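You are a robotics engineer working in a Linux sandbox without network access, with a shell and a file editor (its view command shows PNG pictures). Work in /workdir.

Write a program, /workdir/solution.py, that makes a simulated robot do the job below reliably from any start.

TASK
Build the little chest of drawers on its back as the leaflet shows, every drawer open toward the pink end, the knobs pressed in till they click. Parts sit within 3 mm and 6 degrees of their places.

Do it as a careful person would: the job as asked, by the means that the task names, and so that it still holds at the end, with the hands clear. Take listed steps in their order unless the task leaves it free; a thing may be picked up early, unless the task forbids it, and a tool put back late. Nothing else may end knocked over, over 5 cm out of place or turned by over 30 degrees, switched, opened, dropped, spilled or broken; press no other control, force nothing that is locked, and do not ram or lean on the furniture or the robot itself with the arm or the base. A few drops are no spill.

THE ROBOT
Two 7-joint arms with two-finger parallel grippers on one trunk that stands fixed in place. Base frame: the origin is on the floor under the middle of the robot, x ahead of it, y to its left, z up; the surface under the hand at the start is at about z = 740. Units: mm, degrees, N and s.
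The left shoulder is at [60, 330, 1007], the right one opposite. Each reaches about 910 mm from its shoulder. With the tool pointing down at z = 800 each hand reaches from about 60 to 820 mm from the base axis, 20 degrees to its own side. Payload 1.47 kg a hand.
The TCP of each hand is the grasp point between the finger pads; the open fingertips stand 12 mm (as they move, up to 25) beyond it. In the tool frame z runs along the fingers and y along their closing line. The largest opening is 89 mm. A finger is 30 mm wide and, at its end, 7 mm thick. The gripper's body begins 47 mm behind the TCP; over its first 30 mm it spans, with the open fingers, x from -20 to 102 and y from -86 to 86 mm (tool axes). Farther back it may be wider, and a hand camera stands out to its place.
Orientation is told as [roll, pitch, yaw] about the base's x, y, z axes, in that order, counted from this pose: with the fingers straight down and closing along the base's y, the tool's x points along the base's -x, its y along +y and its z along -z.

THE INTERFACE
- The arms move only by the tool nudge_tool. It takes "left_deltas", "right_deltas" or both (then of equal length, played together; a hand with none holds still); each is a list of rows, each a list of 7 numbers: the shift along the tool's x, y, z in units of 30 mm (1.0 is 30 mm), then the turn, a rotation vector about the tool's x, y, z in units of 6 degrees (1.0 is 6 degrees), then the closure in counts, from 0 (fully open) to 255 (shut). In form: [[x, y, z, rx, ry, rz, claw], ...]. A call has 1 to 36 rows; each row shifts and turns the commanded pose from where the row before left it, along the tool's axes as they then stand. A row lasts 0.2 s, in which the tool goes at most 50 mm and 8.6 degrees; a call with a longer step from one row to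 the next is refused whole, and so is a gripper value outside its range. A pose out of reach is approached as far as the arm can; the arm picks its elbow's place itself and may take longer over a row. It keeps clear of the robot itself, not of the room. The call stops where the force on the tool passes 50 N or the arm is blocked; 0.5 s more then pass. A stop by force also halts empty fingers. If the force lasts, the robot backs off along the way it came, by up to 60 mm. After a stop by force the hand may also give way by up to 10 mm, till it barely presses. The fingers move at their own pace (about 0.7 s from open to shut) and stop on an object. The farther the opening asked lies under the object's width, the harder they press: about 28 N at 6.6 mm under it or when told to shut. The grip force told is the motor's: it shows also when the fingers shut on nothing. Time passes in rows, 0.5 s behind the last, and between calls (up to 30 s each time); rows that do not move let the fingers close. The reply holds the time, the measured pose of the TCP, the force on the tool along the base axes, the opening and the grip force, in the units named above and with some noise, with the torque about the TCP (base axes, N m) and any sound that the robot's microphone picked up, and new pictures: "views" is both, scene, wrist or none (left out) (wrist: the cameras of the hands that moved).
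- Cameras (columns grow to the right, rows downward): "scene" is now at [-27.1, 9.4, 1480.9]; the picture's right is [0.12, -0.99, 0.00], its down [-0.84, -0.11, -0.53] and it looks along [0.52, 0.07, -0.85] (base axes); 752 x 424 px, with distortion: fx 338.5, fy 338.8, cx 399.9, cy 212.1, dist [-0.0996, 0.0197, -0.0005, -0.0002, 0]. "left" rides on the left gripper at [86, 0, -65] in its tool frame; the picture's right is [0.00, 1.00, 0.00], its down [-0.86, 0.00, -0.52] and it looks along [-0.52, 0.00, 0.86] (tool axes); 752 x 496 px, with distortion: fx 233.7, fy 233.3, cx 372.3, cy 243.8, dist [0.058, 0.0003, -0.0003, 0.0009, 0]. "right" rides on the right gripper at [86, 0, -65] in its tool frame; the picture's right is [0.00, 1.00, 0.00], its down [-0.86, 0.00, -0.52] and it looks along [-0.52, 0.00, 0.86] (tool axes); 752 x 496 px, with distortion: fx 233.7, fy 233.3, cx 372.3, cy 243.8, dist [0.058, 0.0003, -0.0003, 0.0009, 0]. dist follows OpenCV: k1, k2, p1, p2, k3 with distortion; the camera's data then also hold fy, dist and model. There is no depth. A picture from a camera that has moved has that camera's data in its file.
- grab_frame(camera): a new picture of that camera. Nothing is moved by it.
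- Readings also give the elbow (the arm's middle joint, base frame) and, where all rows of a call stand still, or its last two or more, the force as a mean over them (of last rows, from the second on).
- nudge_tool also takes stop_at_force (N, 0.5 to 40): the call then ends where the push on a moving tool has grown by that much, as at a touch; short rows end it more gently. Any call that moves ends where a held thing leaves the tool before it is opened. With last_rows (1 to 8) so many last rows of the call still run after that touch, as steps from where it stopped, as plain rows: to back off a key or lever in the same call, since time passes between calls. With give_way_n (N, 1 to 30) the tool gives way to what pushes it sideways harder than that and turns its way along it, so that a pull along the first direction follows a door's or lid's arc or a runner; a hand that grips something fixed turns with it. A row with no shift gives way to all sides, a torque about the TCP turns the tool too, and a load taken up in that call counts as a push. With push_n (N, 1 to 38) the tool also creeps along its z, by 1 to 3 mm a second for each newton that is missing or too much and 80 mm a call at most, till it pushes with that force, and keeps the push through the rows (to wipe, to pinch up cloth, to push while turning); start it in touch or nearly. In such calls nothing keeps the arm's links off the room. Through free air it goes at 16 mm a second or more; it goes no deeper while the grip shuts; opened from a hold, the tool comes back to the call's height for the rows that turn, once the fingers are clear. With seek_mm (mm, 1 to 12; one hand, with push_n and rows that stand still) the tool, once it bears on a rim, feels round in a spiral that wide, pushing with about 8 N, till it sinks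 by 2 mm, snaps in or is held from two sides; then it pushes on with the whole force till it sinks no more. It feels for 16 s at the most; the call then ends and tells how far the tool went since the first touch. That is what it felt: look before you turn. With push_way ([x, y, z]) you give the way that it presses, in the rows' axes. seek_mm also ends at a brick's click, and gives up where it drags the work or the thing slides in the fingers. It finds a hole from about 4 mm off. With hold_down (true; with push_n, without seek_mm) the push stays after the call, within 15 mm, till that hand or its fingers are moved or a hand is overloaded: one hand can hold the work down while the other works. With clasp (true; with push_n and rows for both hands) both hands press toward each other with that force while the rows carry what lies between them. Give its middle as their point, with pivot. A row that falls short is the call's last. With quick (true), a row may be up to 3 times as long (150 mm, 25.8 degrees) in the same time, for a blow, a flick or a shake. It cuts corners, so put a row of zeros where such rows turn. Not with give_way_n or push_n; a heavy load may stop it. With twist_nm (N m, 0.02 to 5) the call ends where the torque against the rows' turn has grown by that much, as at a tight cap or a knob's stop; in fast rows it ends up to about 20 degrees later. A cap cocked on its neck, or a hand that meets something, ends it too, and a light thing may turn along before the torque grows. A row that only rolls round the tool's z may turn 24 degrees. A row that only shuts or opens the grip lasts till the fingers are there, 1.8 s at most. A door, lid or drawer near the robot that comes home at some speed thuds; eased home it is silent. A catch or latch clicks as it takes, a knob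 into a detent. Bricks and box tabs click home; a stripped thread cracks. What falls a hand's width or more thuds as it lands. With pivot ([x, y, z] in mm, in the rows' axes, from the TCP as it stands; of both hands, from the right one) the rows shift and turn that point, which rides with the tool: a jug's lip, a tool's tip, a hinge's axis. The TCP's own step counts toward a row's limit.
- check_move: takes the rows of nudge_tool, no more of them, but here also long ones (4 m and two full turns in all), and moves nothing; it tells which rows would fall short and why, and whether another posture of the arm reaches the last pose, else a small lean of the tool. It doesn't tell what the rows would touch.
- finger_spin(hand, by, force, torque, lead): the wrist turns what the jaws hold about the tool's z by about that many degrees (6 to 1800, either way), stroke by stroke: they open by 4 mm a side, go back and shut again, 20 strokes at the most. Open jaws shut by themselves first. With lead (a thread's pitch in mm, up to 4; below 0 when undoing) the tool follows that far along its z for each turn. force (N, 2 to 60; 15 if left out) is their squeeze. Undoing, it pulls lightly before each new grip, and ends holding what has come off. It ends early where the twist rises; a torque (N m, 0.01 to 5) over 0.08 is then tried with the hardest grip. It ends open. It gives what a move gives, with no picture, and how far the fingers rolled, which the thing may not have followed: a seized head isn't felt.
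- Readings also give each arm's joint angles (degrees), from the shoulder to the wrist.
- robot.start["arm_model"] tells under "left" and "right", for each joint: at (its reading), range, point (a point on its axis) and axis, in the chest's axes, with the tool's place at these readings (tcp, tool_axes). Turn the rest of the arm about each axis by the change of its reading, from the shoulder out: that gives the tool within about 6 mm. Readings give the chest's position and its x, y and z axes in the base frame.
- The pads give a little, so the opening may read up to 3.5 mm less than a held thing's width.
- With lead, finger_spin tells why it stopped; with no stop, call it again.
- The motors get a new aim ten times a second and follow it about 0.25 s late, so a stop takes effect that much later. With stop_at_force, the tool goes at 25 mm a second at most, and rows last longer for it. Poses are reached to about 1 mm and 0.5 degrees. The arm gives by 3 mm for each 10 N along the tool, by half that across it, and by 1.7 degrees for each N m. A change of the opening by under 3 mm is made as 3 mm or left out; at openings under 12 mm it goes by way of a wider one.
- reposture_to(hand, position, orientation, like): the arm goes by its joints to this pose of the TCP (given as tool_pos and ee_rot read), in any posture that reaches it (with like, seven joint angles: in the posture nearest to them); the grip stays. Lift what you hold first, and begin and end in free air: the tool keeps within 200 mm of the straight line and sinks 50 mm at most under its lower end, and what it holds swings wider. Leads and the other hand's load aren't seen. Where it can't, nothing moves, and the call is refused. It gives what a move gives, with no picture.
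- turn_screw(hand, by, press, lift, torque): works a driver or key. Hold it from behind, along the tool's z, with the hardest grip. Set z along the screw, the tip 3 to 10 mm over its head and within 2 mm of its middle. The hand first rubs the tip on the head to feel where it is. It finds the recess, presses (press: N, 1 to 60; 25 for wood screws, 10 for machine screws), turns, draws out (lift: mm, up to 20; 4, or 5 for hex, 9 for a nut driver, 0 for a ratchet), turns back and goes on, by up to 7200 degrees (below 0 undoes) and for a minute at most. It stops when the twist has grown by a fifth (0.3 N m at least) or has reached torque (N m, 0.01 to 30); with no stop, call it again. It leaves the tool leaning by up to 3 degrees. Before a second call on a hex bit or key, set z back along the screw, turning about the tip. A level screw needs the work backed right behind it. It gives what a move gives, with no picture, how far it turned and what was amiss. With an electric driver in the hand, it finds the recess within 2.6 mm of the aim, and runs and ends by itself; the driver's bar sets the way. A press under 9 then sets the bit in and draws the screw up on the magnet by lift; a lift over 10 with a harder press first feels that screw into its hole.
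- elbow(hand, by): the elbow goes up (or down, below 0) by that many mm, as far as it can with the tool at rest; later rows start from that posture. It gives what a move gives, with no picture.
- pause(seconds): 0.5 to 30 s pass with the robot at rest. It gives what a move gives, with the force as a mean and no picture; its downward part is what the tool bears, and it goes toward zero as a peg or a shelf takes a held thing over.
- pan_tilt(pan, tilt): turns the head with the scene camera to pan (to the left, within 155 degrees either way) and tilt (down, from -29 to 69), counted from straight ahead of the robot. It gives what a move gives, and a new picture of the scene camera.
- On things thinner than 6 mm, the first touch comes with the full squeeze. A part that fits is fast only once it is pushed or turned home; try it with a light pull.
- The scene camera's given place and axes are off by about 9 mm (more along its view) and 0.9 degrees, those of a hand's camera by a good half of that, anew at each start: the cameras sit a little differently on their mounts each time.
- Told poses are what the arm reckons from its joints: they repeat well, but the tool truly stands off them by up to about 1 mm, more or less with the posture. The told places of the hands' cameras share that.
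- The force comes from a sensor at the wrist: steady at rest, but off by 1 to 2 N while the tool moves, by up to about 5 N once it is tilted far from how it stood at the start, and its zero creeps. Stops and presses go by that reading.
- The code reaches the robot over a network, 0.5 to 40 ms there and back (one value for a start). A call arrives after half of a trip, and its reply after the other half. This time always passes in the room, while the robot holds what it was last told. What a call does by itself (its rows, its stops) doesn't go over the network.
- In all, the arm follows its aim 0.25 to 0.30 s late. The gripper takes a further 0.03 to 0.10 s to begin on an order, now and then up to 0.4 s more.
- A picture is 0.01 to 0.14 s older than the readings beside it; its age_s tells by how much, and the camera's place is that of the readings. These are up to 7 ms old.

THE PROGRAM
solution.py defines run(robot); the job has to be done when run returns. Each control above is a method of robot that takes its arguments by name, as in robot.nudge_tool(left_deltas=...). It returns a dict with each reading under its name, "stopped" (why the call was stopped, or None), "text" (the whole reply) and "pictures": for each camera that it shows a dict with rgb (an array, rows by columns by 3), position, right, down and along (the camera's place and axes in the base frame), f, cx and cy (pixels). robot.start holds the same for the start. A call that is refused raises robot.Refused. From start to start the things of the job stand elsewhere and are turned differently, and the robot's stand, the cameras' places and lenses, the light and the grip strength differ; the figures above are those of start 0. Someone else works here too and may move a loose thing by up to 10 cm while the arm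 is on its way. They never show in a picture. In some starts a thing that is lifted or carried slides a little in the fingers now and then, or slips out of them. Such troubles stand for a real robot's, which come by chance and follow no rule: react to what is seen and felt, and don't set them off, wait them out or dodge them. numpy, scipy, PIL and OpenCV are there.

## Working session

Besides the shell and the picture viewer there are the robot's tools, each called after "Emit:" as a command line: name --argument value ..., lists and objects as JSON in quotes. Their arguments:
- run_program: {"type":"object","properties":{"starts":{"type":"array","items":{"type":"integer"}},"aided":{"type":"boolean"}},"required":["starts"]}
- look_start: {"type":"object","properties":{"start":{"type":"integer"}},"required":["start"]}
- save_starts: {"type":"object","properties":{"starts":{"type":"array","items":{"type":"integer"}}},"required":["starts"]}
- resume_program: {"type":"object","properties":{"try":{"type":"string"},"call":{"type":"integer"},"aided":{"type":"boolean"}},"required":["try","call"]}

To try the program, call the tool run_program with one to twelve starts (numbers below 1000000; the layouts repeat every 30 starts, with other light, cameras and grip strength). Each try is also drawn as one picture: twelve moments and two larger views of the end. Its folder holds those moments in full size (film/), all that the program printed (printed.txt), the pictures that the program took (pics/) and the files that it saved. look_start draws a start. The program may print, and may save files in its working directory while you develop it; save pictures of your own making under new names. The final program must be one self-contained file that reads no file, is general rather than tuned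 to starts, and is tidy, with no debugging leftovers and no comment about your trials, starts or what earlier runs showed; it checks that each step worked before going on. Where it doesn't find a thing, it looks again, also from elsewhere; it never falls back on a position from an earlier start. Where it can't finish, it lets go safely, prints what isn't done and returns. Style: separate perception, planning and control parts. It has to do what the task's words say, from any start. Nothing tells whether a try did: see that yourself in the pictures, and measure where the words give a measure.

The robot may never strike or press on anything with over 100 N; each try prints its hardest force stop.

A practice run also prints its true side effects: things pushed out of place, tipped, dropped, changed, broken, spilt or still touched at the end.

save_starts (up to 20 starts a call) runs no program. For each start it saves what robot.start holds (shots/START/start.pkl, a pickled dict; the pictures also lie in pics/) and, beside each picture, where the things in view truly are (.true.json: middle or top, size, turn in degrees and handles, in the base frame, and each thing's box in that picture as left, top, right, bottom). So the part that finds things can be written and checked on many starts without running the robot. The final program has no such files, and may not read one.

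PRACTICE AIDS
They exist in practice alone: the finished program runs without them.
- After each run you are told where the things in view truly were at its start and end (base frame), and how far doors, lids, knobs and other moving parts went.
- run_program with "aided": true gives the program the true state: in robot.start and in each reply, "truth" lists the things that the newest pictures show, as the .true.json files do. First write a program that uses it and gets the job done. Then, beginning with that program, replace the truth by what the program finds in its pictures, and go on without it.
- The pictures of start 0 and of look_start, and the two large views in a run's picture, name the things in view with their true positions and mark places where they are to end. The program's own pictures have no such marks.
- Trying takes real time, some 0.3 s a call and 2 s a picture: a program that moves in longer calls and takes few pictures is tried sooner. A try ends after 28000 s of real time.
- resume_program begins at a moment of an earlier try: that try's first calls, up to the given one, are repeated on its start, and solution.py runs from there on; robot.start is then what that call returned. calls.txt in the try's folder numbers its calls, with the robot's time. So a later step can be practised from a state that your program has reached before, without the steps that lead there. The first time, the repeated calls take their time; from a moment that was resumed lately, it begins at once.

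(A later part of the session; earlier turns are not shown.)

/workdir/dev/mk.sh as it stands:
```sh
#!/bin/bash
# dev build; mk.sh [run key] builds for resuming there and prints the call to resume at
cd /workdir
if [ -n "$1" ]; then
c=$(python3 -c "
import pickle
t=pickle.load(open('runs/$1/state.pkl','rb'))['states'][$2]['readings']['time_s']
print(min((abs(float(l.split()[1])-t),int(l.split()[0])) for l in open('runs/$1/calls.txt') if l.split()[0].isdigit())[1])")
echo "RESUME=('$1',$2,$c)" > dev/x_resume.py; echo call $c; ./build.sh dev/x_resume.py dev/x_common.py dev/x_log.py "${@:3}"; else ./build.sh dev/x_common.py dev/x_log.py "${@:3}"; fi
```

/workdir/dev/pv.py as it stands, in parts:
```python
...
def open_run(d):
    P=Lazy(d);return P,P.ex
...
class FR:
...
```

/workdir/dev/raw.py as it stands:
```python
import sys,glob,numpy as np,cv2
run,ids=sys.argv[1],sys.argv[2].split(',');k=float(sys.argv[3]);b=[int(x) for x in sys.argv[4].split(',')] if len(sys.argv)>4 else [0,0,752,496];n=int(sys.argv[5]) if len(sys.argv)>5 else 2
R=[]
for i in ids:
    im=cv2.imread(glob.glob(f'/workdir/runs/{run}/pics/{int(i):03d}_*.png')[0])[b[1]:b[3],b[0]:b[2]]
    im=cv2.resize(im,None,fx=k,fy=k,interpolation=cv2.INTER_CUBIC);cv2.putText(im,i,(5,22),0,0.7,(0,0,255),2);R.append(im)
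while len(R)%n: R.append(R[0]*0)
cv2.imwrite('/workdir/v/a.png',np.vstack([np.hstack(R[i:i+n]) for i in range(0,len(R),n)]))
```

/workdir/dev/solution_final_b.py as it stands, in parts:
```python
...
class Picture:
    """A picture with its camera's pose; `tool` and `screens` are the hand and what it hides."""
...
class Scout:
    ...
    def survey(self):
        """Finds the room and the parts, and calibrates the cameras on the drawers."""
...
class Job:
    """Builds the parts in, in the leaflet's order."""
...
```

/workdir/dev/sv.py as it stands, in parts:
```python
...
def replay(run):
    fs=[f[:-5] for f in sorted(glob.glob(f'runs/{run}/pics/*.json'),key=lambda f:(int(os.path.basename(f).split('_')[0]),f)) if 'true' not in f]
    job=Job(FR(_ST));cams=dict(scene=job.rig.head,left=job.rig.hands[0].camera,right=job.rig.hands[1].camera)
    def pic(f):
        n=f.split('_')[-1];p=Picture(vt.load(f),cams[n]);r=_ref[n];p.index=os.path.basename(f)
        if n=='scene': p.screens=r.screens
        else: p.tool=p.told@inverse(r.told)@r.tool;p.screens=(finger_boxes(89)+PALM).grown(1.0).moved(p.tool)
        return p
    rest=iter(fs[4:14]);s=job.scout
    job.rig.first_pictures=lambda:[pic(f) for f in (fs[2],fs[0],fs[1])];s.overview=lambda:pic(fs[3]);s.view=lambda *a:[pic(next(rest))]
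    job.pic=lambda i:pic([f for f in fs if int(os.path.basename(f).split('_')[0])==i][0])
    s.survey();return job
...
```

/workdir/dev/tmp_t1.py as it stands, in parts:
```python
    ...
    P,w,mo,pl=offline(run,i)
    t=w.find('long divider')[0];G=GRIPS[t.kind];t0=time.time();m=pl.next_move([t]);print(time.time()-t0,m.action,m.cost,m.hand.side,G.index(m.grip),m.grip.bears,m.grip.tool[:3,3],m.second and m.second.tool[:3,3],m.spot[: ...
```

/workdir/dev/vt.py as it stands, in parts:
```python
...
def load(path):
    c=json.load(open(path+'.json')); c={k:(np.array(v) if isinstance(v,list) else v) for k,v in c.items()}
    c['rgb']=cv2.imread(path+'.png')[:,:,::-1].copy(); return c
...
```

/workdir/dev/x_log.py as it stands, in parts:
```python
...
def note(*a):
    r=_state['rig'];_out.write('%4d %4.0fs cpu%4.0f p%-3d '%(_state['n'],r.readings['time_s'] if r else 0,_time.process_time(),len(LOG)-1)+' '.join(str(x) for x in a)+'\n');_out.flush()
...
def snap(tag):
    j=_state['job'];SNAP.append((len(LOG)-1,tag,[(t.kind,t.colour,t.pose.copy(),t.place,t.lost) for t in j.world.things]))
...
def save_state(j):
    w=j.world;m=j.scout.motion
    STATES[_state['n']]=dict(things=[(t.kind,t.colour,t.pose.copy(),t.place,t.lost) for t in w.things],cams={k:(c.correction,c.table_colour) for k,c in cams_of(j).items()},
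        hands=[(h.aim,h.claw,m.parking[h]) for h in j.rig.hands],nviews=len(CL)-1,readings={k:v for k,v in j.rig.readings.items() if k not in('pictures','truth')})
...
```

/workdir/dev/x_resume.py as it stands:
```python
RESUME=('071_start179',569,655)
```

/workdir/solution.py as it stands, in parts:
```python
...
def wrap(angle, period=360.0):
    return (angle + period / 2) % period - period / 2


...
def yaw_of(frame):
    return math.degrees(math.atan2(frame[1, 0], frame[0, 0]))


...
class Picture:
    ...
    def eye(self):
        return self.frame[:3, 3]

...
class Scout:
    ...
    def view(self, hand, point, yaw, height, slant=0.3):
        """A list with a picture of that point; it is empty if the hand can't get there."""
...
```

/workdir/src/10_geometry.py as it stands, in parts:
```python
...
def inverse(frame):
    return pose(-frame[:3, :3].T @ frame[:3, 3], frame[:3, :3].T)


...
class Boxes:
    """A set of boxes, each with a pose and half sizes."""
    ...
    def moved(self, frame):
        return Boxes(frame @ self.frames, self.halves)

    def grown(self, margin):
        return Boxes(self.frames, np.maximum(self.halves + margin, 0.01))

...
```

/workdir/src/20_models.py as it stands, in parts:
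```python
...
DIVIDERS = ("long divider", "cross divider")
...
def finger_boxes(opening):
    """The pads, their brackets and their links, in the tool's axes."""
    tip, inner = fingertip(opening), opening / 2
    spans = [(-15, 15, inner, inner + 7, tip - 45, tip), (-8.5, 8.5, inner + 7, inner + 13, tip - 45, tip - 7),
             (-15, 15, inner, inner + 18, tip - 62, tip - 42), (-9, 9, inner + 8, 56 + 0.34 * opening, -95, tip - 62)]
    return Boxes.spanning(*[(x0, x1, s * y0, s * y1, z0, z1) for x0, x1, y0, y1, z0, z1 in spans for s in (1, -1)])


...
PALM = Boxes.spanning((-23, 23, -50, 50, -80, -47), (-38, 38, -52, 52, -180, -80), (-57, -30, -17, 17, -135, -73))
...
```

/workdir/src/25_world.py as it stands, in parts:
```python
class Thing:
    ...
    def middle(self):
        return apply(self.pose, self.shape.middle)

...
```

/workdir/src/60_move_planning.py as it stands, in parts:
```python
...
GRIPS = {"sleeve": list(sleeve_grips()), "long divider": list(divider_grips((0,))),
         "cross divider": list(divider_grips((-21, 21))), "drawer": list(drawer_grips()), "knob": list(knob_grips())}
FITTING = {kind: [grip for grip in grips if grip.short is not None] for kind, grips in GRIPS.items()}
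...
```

```bash
cd /workdir && cat dev/pv.py | head -40; head -1 dev/tmp_t1.py; cat > dev/r1.py <<'E'
# caches the survey of clean runs: corrections, things, and the boards' scores
exec(open('/workdir/dev/sv.py').read())
_te=top_edges;B=[]
def top_edges(*a,**k):
    r=_te(*a,**k);B.append(([p.index for p in a[0]],r));return r
os.makedirs('/workdir/cache',exist_ok=True)
for run in sys.argv[1:]:
    B.clear();t0=time.time()
    try: j=replay(run)
    except Exception as e: print(run,'ERR',repr(e));continue
    w=j.world
    cams=dict(scene=j.rig.head,left=j.rig.hands[0].camera,right=j.rig.hands[1].camera)
    pickle.dump(dict(cams={k:(c.correction,c.table_colour) for k,c in cams.items()},things=[(t.kind,t.colour,t.pose,t.place,t.lost) for t in w.things],extent=w.extent,fixtures=(w.fixtures.frames,w.fixtures.halves)),open(f'/workdir/cache/{run}.pkl','wb'))
    print(run,'%.0fs'%(time.time()-t0),[(t.kind[0],t.middle[:2].round(),t.lost) for t in w.things if t.kind in DIVIDERS])
    for ids,bs in B[-1:]:
        print('   ',ids,[(b['long divider'][1][:2,3].round(),round(float(b['long divider'][0]),2),round(float(b['cross divider'][0]),2)) for b in bs],flush=True)
E
python3 dev/r1.py 074_start189 074_start188 059_start159
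```

```text
# usage: pv.py run idx[,idx..] [k] [crop x0,y0,x1,y1] [noov]
exec(open('dev/base.py').read())
class Lazy:
    def __init__(s,d):
        s.log,s.ex=pickle.load(open(d+'/log.pkl','rb'));s.files=[];k=0
        files=[(f[:-5],np.array(json.load(open(f))['position'])) for f in sorted(glob.glob(d+'/pics/*.json'),key=lambda f:(int(os.path.basename(f).split('_')[0]),f)) if 'true' not in f]
        for e in s.log:
            c=[i for i,(f,p) in enumerate(files) if np.abs(p-e['position']).max()<.06 and (i>=k or 'pics/000' in f)]
            s.files.append(files[c[0]][0] if c else None);k=max(k,c[0]+1) if c else k
        try: s.cams=list(pickle.load(open(d+'/state.pkl','rb'))['states'].values())[0]['cams']
        except Exception: s.cams={}
    def __len__(s): return len(s.log)
    def __getitem__(s,i):
        e,f=s.log[i],s.files[i];c=Camera();c.correction=e['correction'];name=f.split('_')[-1]
        if name in s.cams: c.table_colour=s.cams[name][1]
        p=Picture(vt.load(f),c,e['tool'],Boxes(*e['screens']));p.name=name;p.file=f;p.index=i;return p
def open_run(d):
    P=Lazy(d);return P,P.ex
def world_at(ex,i,first=False):
    s=[x for x in ex['snap'] if x[0]<=i];s=s[-1] if not first else [x for x in ex['snap'] if x[0]>=i][0]
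    w=World();w.things=[];w.extent=ex['extent'];w.fixtures=Boxes(*ex['fixtures'])
    for k,c,F,pl,lost in s[2]: t=Thing(k,F,c,lost);t.place=pl;w.things.append(t)
    w.rack=(w.find('rack') or [w.rack])[0]
    return w
if __name__=='__main__' and len(sys.argv)>2 and sys.argv[0].endswith('pv.py'):
    P,ex=open_run('runs/'+sys.argv[1]);k=int(sys.argv[3]) if len(sys.argv)>3 else 1;box=[int(v) for v in sys.argv[4].split(',')] if len(sys.argv)>4 and ',' in sys.argv[4] else None;ims=[]
    for i in map(int,sys.argv[2].split(',')):
        w=world_at(ex,i);p=P[i];it=[] if 'noov' in sys.argv else [(t.shape,t.pose,w.solids([t]).grown(-.2)) if t.kind!='knob' else apply(t.pose,[(0,0,0),(0,0,-17.5)]) for t in w.things if not t.lost]
        ims.append(overlay(p,it,k,box,0.8))
    vt.save('v/a.png',grid(ims,min(len(ims),max(1,1600//ims[0].shape[1]))))
class FR:
    def __init__(s,st): s.start=st
def offline(d,i,first=False):
    P,ex=open_run('runs/'+d);w=world_at(ex,i,first);n=int(d.split('start')[1])%30
    rig=Rig(FR(pickle.load(open(f'shots/{n}/start.pkl','rb'))));mo=MotionPlanner(w,rig.hands)
    if ex['clutter'] is not None: w.clutter=Clutter.__new__(Clutter);w.clutter.grid=Grid(2.0);w.clutter.field=ex['clutter'].astype(np.float32)
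    for h in rig.hands: mo.parking[h]=mo.stance(h,[tool_down(290,h.arm.shoulder[1]*.97,TABLE+350,math.copysign(90,h.arm.shoulder[1]))])[0]
    return P,w,mo,MovePlanner(w,mo)
exec(open('/workdir/dev/pv.py').read().split("if __name__")[0]+"class FR:"+open('/workdir/dev/pv.py').read().split("class FR:")[1])
074_start189 ERR TypeError('can only concatenate list (not "Picture") to list')
074_start188 ERR TypeError('can only concatenate list (not "Picture") to list')
059_start159 ERR TypeError('can only concatenate list (not "Picture") to list')
```

```bash
cd /workdir && sed -i 's/s.overview=lambda:pic(fs\[3\])/s.overview=lambda:[pic(fs[3])]/' dev/sv.py; for r in 074_start189 074_start188 059_start159 074_start184; do ls runs/$r/pics/*.png | head -18 | xargs -n1 basename | tr '\n' ' '; echo; done; cat src/70_control.py | sed -n 1,75p
```

```text
000_left.png 000_right.png 000_scene.png 006_left.png 010_left.png 015_right.png 020_left.png 022_left.png 026_left.png 029_left.png 031_left.png 039_right.png 041_right.png 044_right.png 048_right.png 050_right.png 053_right.png 061_left.png 
000_left.png 000_right.png 000_scene.png 005_scene.png 008_left.png 011_left.png 015_left.png 017_left.png 020_left.png 026_right.png 029_right.png 031_right.png 035_right.png 038_right.png 040_right.png 048_left.png 050_left.png 060_left.png 
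000_left.png 000_right.png 000_scene.png 006_left.png 013_left.png 022_right.png 030_left.png 032_left.png 036_left.png 039_left.png 041_left.png 051_right.png 054_right.png 056_right.png 060_right.png 063_right.png 065_right.png 073_left.png 
000_left.png 000_right.png 000_scene.png 006_left.png 010_left.png 016_right.png 020_left.png 022_left.png 026_left.png 029_left.png 031_left.png 037_right.png 039_right.png 042_right.png 046_right.png 049_right.png 051_right.png 059_left.png 

# ======================================================================================
# Control: the robot and its hands
# ======================================================================================


class Failed(Exception):
    """A step did not work out; the message says how."""


class Refused(Failed):
    """A move was not made: the robot refused it, or there is no free way."""


class Rig:
    """The robot, with its latest readings and the sounds that it has heard."""

    def __init__(self, robot):
        self.robot, self.readings = robot, dict(robot.start)
        self.head, self.sounds = Camera(), []
        self.hands = [Hand(self, "left"), Hand(self, "right")]

    def call(self, control, **arguments):
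        try:
            reply = getattr(self.robot, control)(**arguments)
        except self.robot.Refused as refusal:
            raise Refused(f"{control} was refused: {refusal}") from refusal
        self.readings.update(reply)
        self.sounds += re.findall(r"^heard: (.*)", reply.get("text", ""), re.MULTILINE)
        for hand in self.hands:
            if hand.load is not None:
                hand.load.pose = hand.tool @ hand.grip
        return reply

    @property
    def clicked(self):
        return any("snap" in sound or "click" in sound for sound in self.sounds)

    def screens(self, but=None):
        """Boxes round the arms and hands, which hide what lies behind them."""
        boxes = Boxes()
        for hand in self.hands:
            if hand is not but:
                balls = hand.arm.body(hand.joints)[1][0]
                boxes += Boxes([pose(b) for b in balls], np.tile(ARM_BALLS[:, 4:], 3))
                boxes += hand_shape(round(hand.opening)).boxes.moved(hand.tool).grown(10)
        return boxes

    def _from_head(self, pictures):
        """A list with the scene camera's picture; it is empty if that camera hangs far off in the room."""
        near = "scene" in pictures and np.linalg.norm(pictures["scene"]["position"][:2]) < 1000
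        return [Picture(pictures["scene"], self.head, screens=self.screens())] if near else []

    def first_pictures(self):
        pictures = self.robot.start["pictures"]
        return self._from_head(pictures) + [hand.picture(pictures[hand.side]) for hand in self.hands]

    def turn_head(self, pan, tilt):
        """A list with the head's picture in that direction; it is empty if there is no head to turn."""
        try:
            return self._from_head(self.call("pan_tilt", pan=pan, tilt=tilt)["pictures"])
        except Refused:
            return []


class Hand:
    """One arm with its gripper and camera. `aim` is the commanded pose, `grip` the load's pose in the tool's axes."""

    def __init__(self, rig, side):
        self.rig, self.side = rig, side
        chest = pose(rig.readings["chest position"], np.array(rig.readings["chest axes"]).T)
        self.arm = Arm(rig.readings["arm_model"][side], chest)
        self.camera = Camera()
        self.aim = self.tool
        self.claw = 0.0
```

```bash
cd /workdir && cat > dev/sv.py <<'E'
# replays the survey on a run's raw pictures
exec(open('/workdir/dev/tmp_t1.py').read().split('\n')[0])
import resource
_P,_=open_run('runs/051_start133');_ref={n:_P[i] for n,i in (('scene',3),('left',4),('right',9))}
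_ST=list(pickle.load(open('runs/051_start133/state.pkl','rb'))['states'].values())[0]['readings']
def prepare(run):
    fs=[f[:-5] for f in sorted(glob.glob(f'runs/{run}/pics/*.json'),key=lambda f:(int(os.path.basename(f).split('_')[0]),f)) if 'true' not in f]
    job=Job(FR(_ST));cams=job.cams=dict(scene=job.rig.head,left=job.rig.hands[0].camera,right=job.rig.hands[1].camera)
    def pic(f,opening=89):
        n=f.split('_')[-1];p=Picture(vt.load(f),cams[n]);r=_ref[n];p.index=os.path.basename(f)
        if n=='scene': p.screens=r.screens
        else: p.tool=p.told@inverse(r.told)@r.tool;p.screens=(finger_boxes(opening)+PALM).grown(1.0).moved(p.tool)
        return p
    job.head=fs[3].endswith('scene');n=4 if job.head else 6
    job.fs=fs;job.survey_files=fs[n:n+11];job.load=pic
    rest=iter(job.survey_files);s=job.scout
    job.rig.first_pictures=lambda:[pic(f) for f in (fs[2],fs[0],fs[1])[0 if job.head else 1:]];s.overview=lambda:[pic(f) for f in fs[3:n]];s.view=lambda *a:[pic(next(rest))]
    job.pic=lambda i,o=89:pic([f for f in fs if int(os.path.basename(f).split('_')[0])==i][0],o)
    return job
def replay(run):
    job=prepare(run);job.scout.survey();return job
def cached(run):
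    job=prepare(run);c=pickle.load(open(f'cache/{run}.pkl','rb'));w=job.world
    for k,cam in job.cams.items(): cam.correction,cam.table_colour=c['cams'][k]
    for t,(k,col,F,pl,lost) in zip(w.things,c['things']): t.pose,t.place,t.lost=F,pl,lost
    w.extent=c['extent'];w.fixtures=Boxes(*c['fixtures']);return job
def rss(): return round(resource.getrusage(0).ru_maxrss/1e3)
E
python3 dev/r1.py 074_start189 074_start188 059_start159
```

```text
074_start189 24s [('l', array([676., 292.]), False), ('c', array([640., 299.]), False), ('c', array([713., 301.]), False)]
    ['020_left', '022_left'] [(array([641., 299.]), 0.83, 0.83), (array([679., 273.]), 0.65, 0.66), (array([713., 290.]), 0.45, 0.44), (array([767., 188.]), 0.21, 0.22), (array([819., 276.]), 0.18, 0.18)]
074_start188 23s [('l', array([640., 300.]), False), ('c', array([678., 299.]), False), ('c', array([713., 299.]), False)]
    ['008_left', '040_right', '011_left'] [(array([638., 297.]), 0.91, 0.85), (array([676., 295.]), 0.75, 0.9), (array([713., 296.]), 0.7, 0.77), (array([807., 285.]), 0.17, 0.18), (array([647., 174.]), 0.09, 0.14)]
059_start159 24s [('l', array([639., 300.]), False), ('c', array([676., 300.]), False), ('c', array([712., 300.]), False)]
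    ['030_left', '032_left', '063_right'] [(array([640., 301.]), 0.96, 0.92), (array([678., 294.]), 0.95, 0.92), (array([712., 286.]), 0.93, 0.9), (array([770., 186.]), 0.45, 0.47), (array([542., 396.]), 0.31, 0.34)]
```

```bash
cd /workdir && (python3 dev/r1.py $(ls -d runs/05[7-9]_* runs/060_* | xargs -n1 basename) > /tmp/r1a.txt 2>&1 &) ; (python3 dev/r1.py $(ls -d runs/06[67]_* runs/070_* runs/074_start18[4-7] | xargs -n1 basename) > /tmp/r1b.txt 2>&1 &) ; python3 dev/raw.py 074_start189 020,022,031,053 1 0,0,752,496 2
```

```text
(no output)
```

View /workdir/v/a.png

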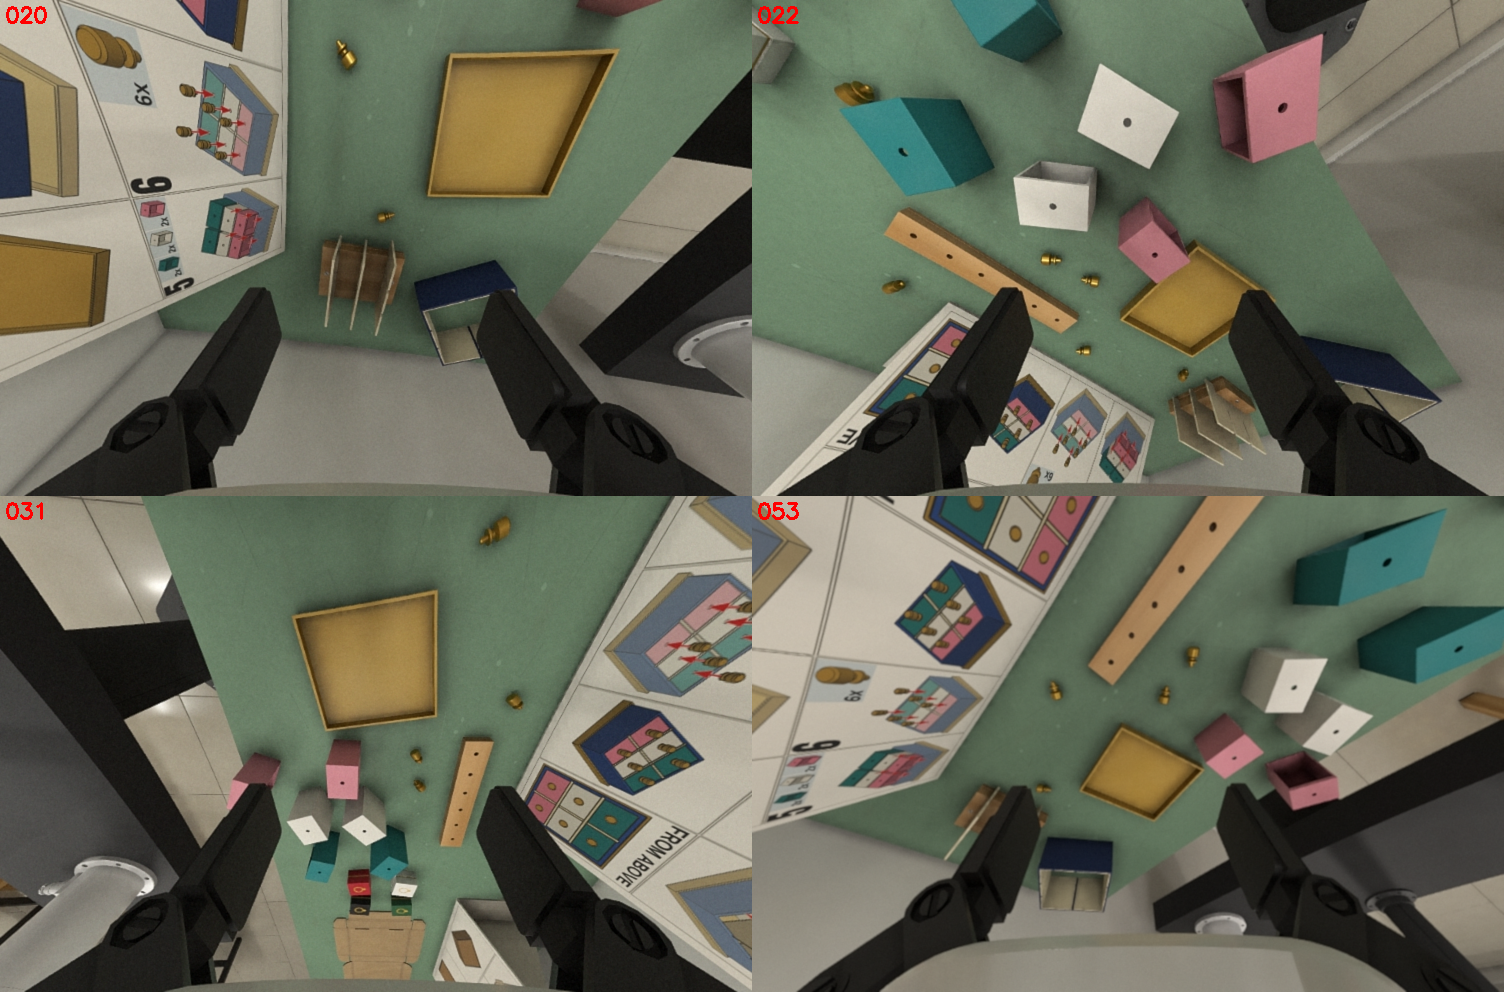

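```bash
cd /workdir && cat src/50_motion_planning.py; sed -n 1,95p src/40_parts.py
```

```text
# ======================================================================================
# Planning: room for the hand and the arm, postures, and routes between them
# ======================================================================================

HAND_DOWN = np.diag([-1.0, 1.0, -1.0])


def tool_down(x, y, z, yaw):
    return flat_pose(x, y, z, yaw) @ pose(axes=HAND_DOWN)


def backed(tool, distance):
    return tool @ shift(z=-distance)


def vantage(point, yaw, height, slant):
    """The tool's pose at that height over the table for a picture of a point, seen with that slope from upright."""
    return tool_down(point[0], point[1], TABLE + height, yaw) @ shift(x=slant * (height + 35) - 86)


def posture_cost(joints):
    """Prefers a raised elbow and joints well inside their ranges."""
    def beyond(values, limit):
        return np.maximum(values - limit, 0)

    q = joints.T
    return ((q[2] / 60) ** 2 + (beyond(np.abs(q[0]), 70) / 40) ** 2 + (beyond(np.abs(q[6]), 135) / 15) ** 2
            + (beyond(np.abs(q[4]), 140) / 20) ** 2 + (beyond(-q[5], 60) / 20) ** 2 + (beyond(q[5], 125) / 20) ** 2
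            + (beyond(q[3], 150) / 15) ** 2 + (beyond(-q[3], -50) / 20) ** 2 + (beyond(-q[1], 45) / 25) ** 2)


class MotionPlanner:
    """Answers where a hand fits, how its arm can stand there, and how it gets there.

    `parking` holds each arm's joint angles for waiting."""

    def __init__(self, world, hands):
        self.world, self.hands = world, hands
        self.parking, self._dice = {}, np.random.default_rng(0)

    def room_for(self, shape, frame, skip=(), clutter=True):
        """How far a shape at that pose keeps from everything but the table and the things skipped."""
        points = apply(frame, shape.skin)
        if points[:, 2].min() < TABLE - 0.5:
            return points[:, 2].min() - TABLE
        near = [t for t in self.world.things
                if t not in skip and not t.lost and np.linalg.norm(t.middle - frame[:3, 3]) < 260]
        room = self.world.distance(points, self.world.solids(skip, near=frame[:3, 3]), clutter).min()
        if near:
            room = min(room, shape.boxes.moved(frame).distance(np.concatenate([t.skin for t in near])).min())
        return room

    def room_for_hand(self, tools, opening, skip=(), clutter=True):
        return min(self.room_for(hand_shape(round(opening)), tool, skip, clutter) for tool in tools)

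    def room_aloft(self, tools, opening, skip):
        """The hand's room where a part may also have been moved under it unseen."""
        lowest = apply_each(np.array(tools), hand_shape(round(opening)).skin)[..., 2].min()
        return min(self.room_for_hand(tools, opening, skip), lowest - TABLE - DEPTH)

    def other(self, hand):
        return self.hands[1 - self.hands.index(hand)]

    @staticmethod
    def _outline(tools, opening, cargo):
        """Points on the hand and its cargo for each of the tool's poses."""
        points = hand_shape(round(opening)).skin[::5]
        if cargo is not None:
            points = np.vstack([points, apply(cargo[1], cargo[0].shape.hull.surface(30.0))])
        return apply_each(tools, points)

    def room_for_arm(self, hand, joints, opening, cargo=None, whole=False):
        """For rows of joint angles: the arm's distance from the room and the robot; if `whole`, the hand's too."""
        tools, balls = hand.arm.body(joints)
        radii = ARM_BALLS[:, 4]
        outline = self._outline(tools, opening, cargo)
        solids = self.world.solids([h.load for h in self.hands] + [cargo and cargo[0]], coarse=True)
        room = (np.minimum(self.world.distance(balls, solids), balls[:, :, 2] - TABLE) - radii).min(1)
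        if whole:
            room = np.minimum(room, np.minimum(self.world.distance(outline, solids), outline[:, :, 2] - TABLE).min(1))

        def apart(points, sizes, others, other_sizes):
            distances = np.linalg.norm(points[:, :, None] - others[:, None], axis=3)
            return (distances - np.reshape(sizes, (-1, 1)) - other_sizes).min((1, 2))

        other = self.other(hand)
        other_tool, other_balls = other.arm.body(other.joints if whole else self.parking.get(other, other.joints))
        other_hand = hand_shape(round(other.opening)).boxes.moved(other_tool[0]) + STAND
        if other.load is not None:
            other_hand += other.load.shape.hull.moved(other_tool[0] @ other.grip)
        rooms = [room, apart(balls, radii, other_balls, radii), apart(outline, 0, other_balls, radii),
                 apart(outline, 0, balls[:, :8], radii[:8]), apart(balls[:, 9:], radii[9:], balls[:, :2], radii[:2]),
                 other_hand.distance(outline.reshape(-1, 3)).reshape(len(tools), -1).min(1),
                 (other_hand.distance(balls[:, 2:].reshape(-1, 3)).reshape(len(tools), -1) - radii[2:]).min(1)]
        return np.min(rooms, 0)

    def stance(self, hand, tools, opening=WIDEST, cargo=None, beside=False):
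        """The best posture at the first pose from which the arm goes straight on to the others, and its cost.

        The other arm is taken to be parked, unless this one is to stand `beside` it."""
        if np.linalg.norm(tools[-1][:3, 3] - hand.arm.shoulder) > 920:
            return None, math.inf
        options = [hand.arm.postures(tool) for tool in tools]
        if not all(len(o) for o in options):
            return None, math.inf
        first = options[0][np.argsort(posture_cost(options[0]))[:160:2]]
        cost, current = np.zeros(len(first)), first
        for others in [first] + options[1:]:
            jumps = np.linalg.norm(current[:, None] - others[None], axis=2)
            current = others[jumps.argmin(1)]
            room = self.room_for_arm(hand, current, opening, cargo, beside)
            cost = np.maximum(cost, posture_cost(current) + (np.maximum(50 - room, 0) / 18) ** 2)
            cost[(room < 10) | (jumps.min(1) > 70)] = math.inf
        best = np.argmin(cost + np.linalg.norm(first - hand.joints, axis=1) / 400)
        return (first[best], cost[best]) if cost[best] < 12 else (None, math.inf)

    def lookout(self, hand, point, yaw, height, slant):
        """The tool's pose nearest to that vantage which the arm reaches with ease; None if there is none."""
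        for share, swing in itertools.product(np.arange(0, 0.6, 0.06), (0, 25, -25)):
            tool = vantage(point + share * (hand.arm.shoulder - point), yaw + swing, height, slant)
            if self.room_for_hand([tool], WIDEST) > 30 and self.stance(hand, [tool])[1] < 3:
                return tool
        return None

    def side_view(self, hand, board, leaning):
        """The posture from which the hand's camera sees the face of a board in the other hand; None if there is none.

        A hand that leans toward the board brings its camera nearer than one that hangs beside it."""
        best = None, 6.0
        for swing, side in itertools.product((0, 25, -25, 50, -50)[:3 if leaning else 5], (90, -90)):
            yaw = yaw_of(board.pose) + side + swing
            beside = tool_down(*board.middle[:2], TABLE + 115, yaw) @ shift(x=-120 - 1.3 * abs(swing))
            near = [beside @ turn(y=62), beside @ shift(x=-25) @ turn(y=45)]
            for tool in near if leaning else [vantage(board.middle, yaw, height, 1.4) for height in (160, 200)]:
                if self.room_for_hand([tool], WIDEST, [board]) > 20:
                    joints, cost = self.stance(hand, [tool], beside=True)
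                    best = min(best, (joints, cost + abs(swing) / 25), key=lambda option: option[1])
        return best[0]

    def toucher(self, point):
        """The hand and the tool's pose for touching a point from above with the shut fingertips."""
        tools = [tool_down(*point, yaw) @ shift(z=-fingertip(0)) for yaw in range(0, 360, 30)]

        def cost(hand, tool):
            room = self.room_for_hand([raised(tool, 20)], 0)
            return self.stance(hand, [raised(tool, 60), tool], 0)[1] + max(20 - room, 0)

        return min(itertools.product(self.hands, tools), key=lambda option: cost(*option))

    def route(self, hand, goal, attempt=0):
        """Postures that lead the arm by its joints to the goal, clear of everything; None if none is found."""
        start, cargo = hand.joints, hand.cargo
        ends = self.room_for_arm(hand, np.array([start, goal]), hand.opening, cargo, True)

        def steps(a, b, size):
            return np.linspace(a, b, int(np.abs(b - a).max() / size) + 2)

        def free(stops):
            path = np.concatenate([steps(a, b, 4.0) for a, b in zip(stops, stops[1:])])
            away = [np.abs(path - end).max(1) for end in (start, goal)]
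            needed = np.min([np.full(len(path), 22.0)] + [e - 3 + 0.5 * a for e, a in zip(ends, away)], 0)
            return (self.room_for_arm(hand, path, hand.opening, cargo, True) > needed).all()

        def lifted(joints, height):
            options = hand.arm.postures(raised(hand.arm.body(joints)[0][0], height))
            return options[np.linalg.norm(options - joints, axis=1).argmin()] if len(options) else joints

        def candidates():
            yield []
            for height in (60, 140):
                yield [lifted((start + goal) / 2, height)]
                yield [lifted(start, height), lifted(goal, height)]
            low, high = hand.arm.limits[:, 0] + 12, hand.arm.limits[:, 1] - 12
            for k in range(150):
                middle = np.clip((start + goal) / 2 + self._dice.normal(0, 12 + k / 5, 7), low, high)
                yield [lifted(start, 60), middle, lifted(goal, 60)] if k % 2 else [middle]

        for vias in itertools.islice(candidates(), attempt, None):
            stops = [start] + vias + [goal]
            if free(stops):
                return [q for a, b in zip(stops, stops[1:]) for q in steps(a, b, 100.0)[1:]]
        return None

# ======================================================================================
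# Perception: finding the parts, and calibrating the cameras on them
# ======================================================================================

# How each kind of part can rest: its pose over a spot of the table, and the yaw after which it looks the same.
UPRIGHT, IN_RACK = (shift(z=TABLE), 180), (shift(z=TABLE + RACK_FLOOR), 180)
FLAT = shift(z=TABLE + 1.5) @ turn(x=90) @ shift(z=-DEPTH / 2), 180
RESTS = {
    "back": [UPRIGHT],
    "sleeve": [UPRIGHT],
    "long divider": [IN_RACK, FLAT],
    "cross divider": [IN_RACK, FLAT],
    "drawer": [UPRIGHT, (shift(z=TABLE + 19) @ turn(x=90) @ shift(z=-DEPTH / 2), 180),
               (shift(z=TABLE + 27) @ turn(y=90) @ shift(z=-DEPTH / 2), 180)],
    "knob": [(shift(z=TABLE + KNOB_RADIUS) @ turn(y=-90), 360), (shift(z=TABLE + KNOB_TOP) @ turn(x=180), 1)],
}


def paints_of(kind, colour=None):
    return {"back": ["gold"], "sleeve": ["blue", "board"], "drawer": [colour], "strip": ["wood"],
            "knob": ["brass", "mirroring brass", "glinting brass"]}.get(kind, ["board"])


def nearest_views(pictures, point, count, radius=0.0):
    """The sharpest pictures among those that show the point, or a place that far beside it."""
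    places = point + radius * np.array([(x, y, 0) for x in (-1, 0, 1) for y in (-1, 0, 1)])
    showing = [p for p in pictures if p.shows(places).any()]
    return sorted(showing, key=lambda p: np.linalg.norm(p.eye - point) / p.focal[0])[:count]


def match_silhouette(pictures, shape, paints, frame, reach, yaws, others, cell=None):
    """Slides and turns a resting shape until its silhouette best fills the paint. Gives its pose and score, up to 1."""
    middle = apply(frame, shape.middle)
    cell = cell or min(np.linalg.norm(shape.half) / 20, 2.5)
    turned = [pose(middle) @ turn(z=yaw) @ pose(-middle) @ frame for yaw in yaws]
    span = math.ceil(reach / cell)
    total, weight = (np.zeros((len(turned), 2 * span + 1, 2 * span + 1)) for _ in range(2))
    for picture in pictures:
        rays = np.array([apply(f, shape.pieces) for f in turned]) - picture.eye
        if rays[..., 2].max() > -15:
            continue
        shadows = (picture.eye + rays * ((middle[2] - picture.eye[2]) / rays[..., 2:]) - middle)[..., :2] / cell
        size = math.ceil(np.abs(shadows).max()) + 5
        if size > 130:
            continue
        points = Grid.around(middle, (size + span) * cell - 1e-6, cell).at(middle[2])
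        paint, seen = (m.astype(np.float32) for m in picture.witness(points, paints, picture.open_pixels(others)))
        for k, shadow in enumerate(shadows):
            inside = np.zeros((2 * size + 1, 2 * size + 1), np.uint8)
            for piece in shadow:
                hull = cv2.convexHull(np.round((piece[:, ::-1] + size) * 16).astype(np.int32))
                cv2.fillConvexPoly(inside, hull, 1, cv2.LINE_8, 4)
            ring = cv2.dilate(inside, cv2.getStructuringElement(cv2.MORPH_ELLIPSE, (7, 7))) - inside
            inside, ring = np.float32(inside / inside.sum()), np.float32(ring / ring.sum())
            visible = cv2.matchTemplate(seen, inside, cv2.TM_CCORR)
            total[k] += cv2.matchTemplate(paint, 2 * inside - 0.6 * ring, cv2.TM_CCORR) - visible
            weight[k] += visible
    k, i, j = np.unravel_index(total.argmax(), total.shape)
    return shift((i - span) * cell, (j - span) * cell) @ turned[k], total[k, i, j] / max(weight[k, i, j], 0.7)


def likely_spots(pictures, shape, paints, rest, world, others, count):
    """Places on the table where the pictures agree on the paint, the likeliest first."""
    size = np.sort(np.abs(rest[:3, :3]) @ shape.half)[1] * 2
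    grid = Grid(min(size / 4, 6.0))
    points = grid.at(apply(rest, shape.middle)[2])
    paint, seen = tally(pictures, points, paints, others)
    usable = world.on_table(points) & (world.fixtures.distance(points.reshape(-1, 3)).reshape(seen.shape) > 5)
    width, share = max(2, round(0.8 * size / grid.cell)), (paint / (seen + 0.2)) ** 2
    merit = (ndimage.uniform_filter(share, width) - 0.9 * ndimage.uniform_filter(share, 3 * width)) * usable
    spots = []
    while merit.max() > 0.04 and len(spots) < count:
        spots.append(points.reshape(-1, 3)[merit.argmax()])
        merit[np.linalg.norm(points - spots[-1], axis=2) < 0.9 * size] = 0
    return spots


def search(pictures, shape, paints, rests, world, skip, tries):
    """Poses of a shape that rests on the table and is none of the things known, as (score, pose), the best first."""
    others = world.solids(skip).grown(1.5)
    found = []
    for rest, period in rests:
        radius = np.linalg.norm(shape.half)
        yaws = np.arange(0, period, np.clip(240 / radius, 3, 15))
        for spot in likely_spots(pictures, shape, paints[:1], rest, world, others, tries):
            frame, views = shift(*(spot - apply(rest, shape.middle))) @ rest, nearest_views(pictures, spot, 4)
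            frame, score = match_silhouette(views, shape, paints, frame, 0.6 * radius, yaws, others)
            found.append((score, frame))
    return sorted(found, key=lambda f: -f[0])


def rack_spots(pictures, world, others):
    """Places where boards may stand, those nearest to the kit's other parts first."""
    kit = np.mean([t.middle for t in world.things if t.kind in ("back", "sleeve")], 0)
```

```bash
cd /workdir && cat dev/x_survey_only.py; cat build.sh; cat dev/edit.py; sleep 420; cat /tmp/r1a.txt /tmp/r1b.txt | grep -v "^0" | sed 's/array//g' | cut -c1-175
```

```text
Job._stage=lambda self,kind:(save_state(self),False)[1]
Job.clear_away=lambda self:None
#!/bin/bash
# usage: build.sh [extra dev files appended]
cd /workdir && cat src/*.py "$@" > solution.py && python3 -c "import ast;ast.parse(open('solution.py').read())" && wc -l solution.py
def sub(f,a,b,n=1):
    f='/workdir/'+(f if '/' in f else [x for x in __import__('glob').glob('src/*.py',root_dir='/workdir') if x.startswith('src/'+f)][0])
    s=open(f).read();assert s.count(a)>=1,(f,a);assert n==0 or s.count(a)==1,('ambiguous',f,a);open(f,'w').write(s.replace(a,b))
    ['005_left', '036_right', '008_left'] [(([587., 398.]), 0.97, 0.9), (([625., 396.]), 0.87, 0.95), (([661., 396.]), 0.87, 0.95), (([754., 384.]), 0.19, 0.21), (([689., 289.
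    ['007_left', '010_left'] [(([488., 300.]), 0.96, 0.9), (([526., 303.]), 0.83, 0.94), (([563., 296.]), 0.8, 0.94), (([649., 283.]), 0.3, 0.38), (([592., 206.]), 0.12, 0.1)]
    ['013_left', '015_left'] [(([588., 298.]), 0.96, 0.92), (([626., 303.]), 0.82, 0.94), (([663., 299.]), 0.81, 0.91), (([738., 308.]), 0.36, 0.39), (([781., 227.]), 0.19, 0.
    ['007_left', '010_left', '035_right'] [(([489., 300.]), 0.98, 0.92), (([527., 304.]), 0.82, 0.94), (([562., 301.]), 0.83, 0.94), (([653., 285.]), 0.27, 0.35), (([522., 172
    ['008_left', '012_left', '039_right'] [(([613., 298.]), 0.69, 0.8), (([577., 298.]), 0.57, 0.65), (([537., 298.]), 0.63, 0.61), (([650., 217.]), 0.17, 0.17), (([705., 304.
    ['007_left', '013_left', '042_right'] [(([489., 300.]), 0.85, 0.76), (([527., 303.]), 0.68, 0.8), (([563., 296.]), 0.45, 0.56), (([624., 332.]), 0.26, 0.28), (([661., 226.
    ['007_left', '010_left', '037_right'] [(([538., 300.]), 0.9, 0.85), (([577., 300.]), 0.57, 0.64), (([612., 298.]), 0.53, 0.62), (([706., 278.]), 0.19, 0.21), (([590., 176.
    ['005_left', '036_right', '008_left'] [(([637., 397.]), 0.93, 0.88), (([675., 394.]), 0.65, 0.71), (([711., 394.]), 0.54, 0.6), (([626., 522.]), 0.42, 0.46), (([820., 504.
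    ['007_left', '010_left', '036_right'] [(([488., 299.]), 0.96, 0.86), (([562., 301.]), 0.73, 0.84), (([526., 300.]), 0.72, 0.83), (([530., 188.]), 0.1, 0.12), (([632., 183.
    ['007_left', '010_left', '037_right'] [(([540., 301.]), 0.81, 0.68), (([578., 305.]), 0.64, 0.74), (([614., 297.]), 0.5, 0.58), (([715., 279.]), 0.29, 0.31), (([680., 356.
    ['005_left', '038_right', '008_left'] [(([637., 348.]), 0.96, 0.87), (([711., 344.]), 0.86, 0.95), (([675., 351.]), 0.82, 0.94), (([796., 355.]), 0.2, 0.22), (([808., 237.
    ['009_left', '012_left'] [(([538., 299.]), 0.97, 0.87), (([613., 304.]), 0.81, 0.94), (([577., 304.]), 0.78, 0.92), (([702., 265.]), 0.15, 0.21), (([642., 182.]), 0.08, 0.
    ['010_left', '041_right', '012_left'] [(([588., 350.]), 0.97, 0.85), (([661., 347.]), 0.87, 0.95), (([625., 351.]), 0.85, 0.95), (([770., 269.]), 0.23, 0.25), (([702., 203
    ['007_left', '038_right'] [(([539., 299.]), 0.95, 0.83), (([577., 303.]), 0.82, 0.94), (([613., 301.]), 0.82, 0.94), (([632., 240.]), 0.46, 0.51), (([698., 326.]), 0.37, 0
    ['007_left', '011_left', '038_right'] [(([538., 299.]), 0.97, 0.87), (([613., 305.]), 0.75, 0.88), (([577., 305.]), 0.73, 0.87), (([701., 303.]), 0.31, 0.34), (([515., 161
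    ['008_left', '036_right'] [(([527., 398.]), 0.76, 0.87), (([489., 398.]), 0.84, 0.73), (([562., 395.]), 0.66, 0.75), (([654., 396.]), 0.28, 0.32), (([487., 253.]), 0.06, 0
    ['013_left', '045_right', '016_left'] [(([639., 300.]), 0.95, 0.8), (([677., 298.]), 0.86, 0.95), (([713., 298.]), 0.84, 0.94), (([677., 210.]), 0.22, 0.16), (([729., 194.
    ['007_left', '010_left', '035_right'] [(([490., 351.]), 0.88, 0.76), (([528., 355.]), 0.65, 0.77), (([564., 354.]), 0.64, 0.75), (([463., 474.]), 0.32, 0.36), (([583., 245
    ['023_right', '014_left', '017_left'] [(([ 535., -738.]), 0.07, 0.04), (([ 437., -480.]), -0.02, 0.0), (([ 587., -656.]), 0.0, 0.0), (([ 547., -549.]), 0.0, 0.0), (([ 385.
    ['007_left', '010_left', '035_right'] [(([489., 399.]), 0.97, 0.85), (([526., 399.]), 0.74, 0.84), (([562., 396.]), 0.6, 0.71), (([515., 267.]), 0.32, 0.35), (([654., 385.
    ['008_left', '039_right', '011_left'] [(([589., 350.]), 0.98, 0.89), (([628., 348.]), 0.86, 0.95), (([663., 348.]), 0.85, 0.94), (([752., 335.]), -0.01, 0.03), (([715., 20
    ['005_left', '008_left', '034_right'] [(([526., 401.]), 0.83, 0.94), (([561., 399.]), 0.81, 0.91), (([488., 397.]), 0.91, 0.89), (([619., 529.]), 0.4, 0.43), (([445., 529.
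    ['005_left', '008_left', '034_right'] [(([589., 399.]), 0.85, 0.73), (([661., 402.]), 0.69, 0.81), (([626., 399.]), 0.6, 0.69), (([756., 396.]), 0.4, 0.42), (([741., 416.]
    ['008_left', '039_right', '011_left'] [(([587., 399.]), 0.97, 0.89), (([628., 401.]), 0.72, 0.83), (([664., 397.]), 0.6, 0.69), (([753., 385.]), 0.09, 0.1), (([785., 440.]
    ['020_left', '023_left', '050_right'] [(([488., 298.]), 0.95, 0.82), (([527., 303.]), 0.83, 0.95), (([563., 298.]), 0.83, 0.95), (([656., 284.]), 0.16, 0.18), (([506., 170
    ['008_left', '012_left'] [(([589., 299.]), 0.94, 0.82), (([627., 304.]), 0.82, 0.93), (([663., 303.]), 0.8, 0.92), (([779., 220.]), 0.17, 0.18), (([739., 190.]), 0.13, 0.1
    ['007_left', '010_left', '037_right'] [(([489., 300.]), 0.91, 0.82), (([562., 304.]), 0.76, 0.88), (([527., 304.]), 0.72, 0.82), (([511., 165.]), 0.3, 0.33), (([654., 286.
    ['005_left', '009_left', '036_right'] [(([538., 299.]), 0.98, 0.93), (([613., 305.]), 0.82, 0.94), (([577., 303.]), 0.82, 0.94), (([705., 304.]), 0.04, 0.11), (([648., 193
    ['005_left', '035_right'] [(([487., 299.]), 0.97, 0.89), (([525., 302.]), 0.82, 0.94), (([562., 304.]), 0.81, 0.94), (([460., 429.]), 0.69, 0.75), (([632., 429.]), 0.51, 0
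    ['023_left', '052_right'] [(([538., 299.]), 0.93, 0.85), (([614., 306.]), 0.84, 0.9), (([577., 301.]), 0.55, 0.58), (([636., 409.]), 0.43, 0.46), (([543., 411.]), 0.37, 0.
    ['005_left', '036_right', '008_left'] [(([677., 396.]), 0.85, 0.93), (([712., 396.]), 0.86, 0.93), (([638., 400.]), 0.77, 0.75), (([588., 515.]), 0.3, 0.29), (([742., 289.
    ['007_left', '010_left', '036_right'] [(([489., 300.]), 0.97, 0.84), (([527., 305.]), 0.82, 0.94), (([563., 297.]), 0.82, 0.93), (([636., 198.]), 0.29, 0.29), (([643., 307
    ['007_left', '010_left', '037_right'] [(([538., 299.]), 0.98, 0.87), (([577., 297.]), 0.84, 0.96), (([613., 298.]), 0.82, 0.94), (([634., 284.]), 0.25, 0.37), (([553., 168
    ['007_left', '038_right', '010_left'] [(([675., 345.]), 0.84, 0.94), (([638., 349.]), 0.88, 0.81), (([711., 345.]), 0.69, 0.78), (([796., 357.]), 0.11, 0.12), (([675., 259
```

```bash
cd /workdir && cp solution.py dev/solution_final_c.py && cp -r src dev/src_final_c && cat > dev/x_rack.py <<'E'
def _views(self,kind):
    s,w=self.scout,self.world
    r=w.rack;note('RACK',r.lost,r.middle,yaw_of(r.pose))
    h=self.rig.hands[0];away=r.middle-h.arm.shoulder;ah=math.degrees(math.atan2(away[1],away[0]))
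    across=ah+wrap(yaw_of(r.pose)+90-ah,180)
    for y,ht,sl in ((0,140,.7),(35,140,.7),(-35,140,.7),(180,140,.7)):
        p=s.view(h,r.middle,across+y,ht,sl);note('VIEW',y,[(x.index,x.eye.round(),(x.eye-r.middle).round()) for x in p])
    snap('rack');save_state(self);return False
Job._stage=_views
Job.clear_away=lambda self:None
E
dev/mk.sh "" "" dev/x_rack.py
```

```text
3263 solution.py
```

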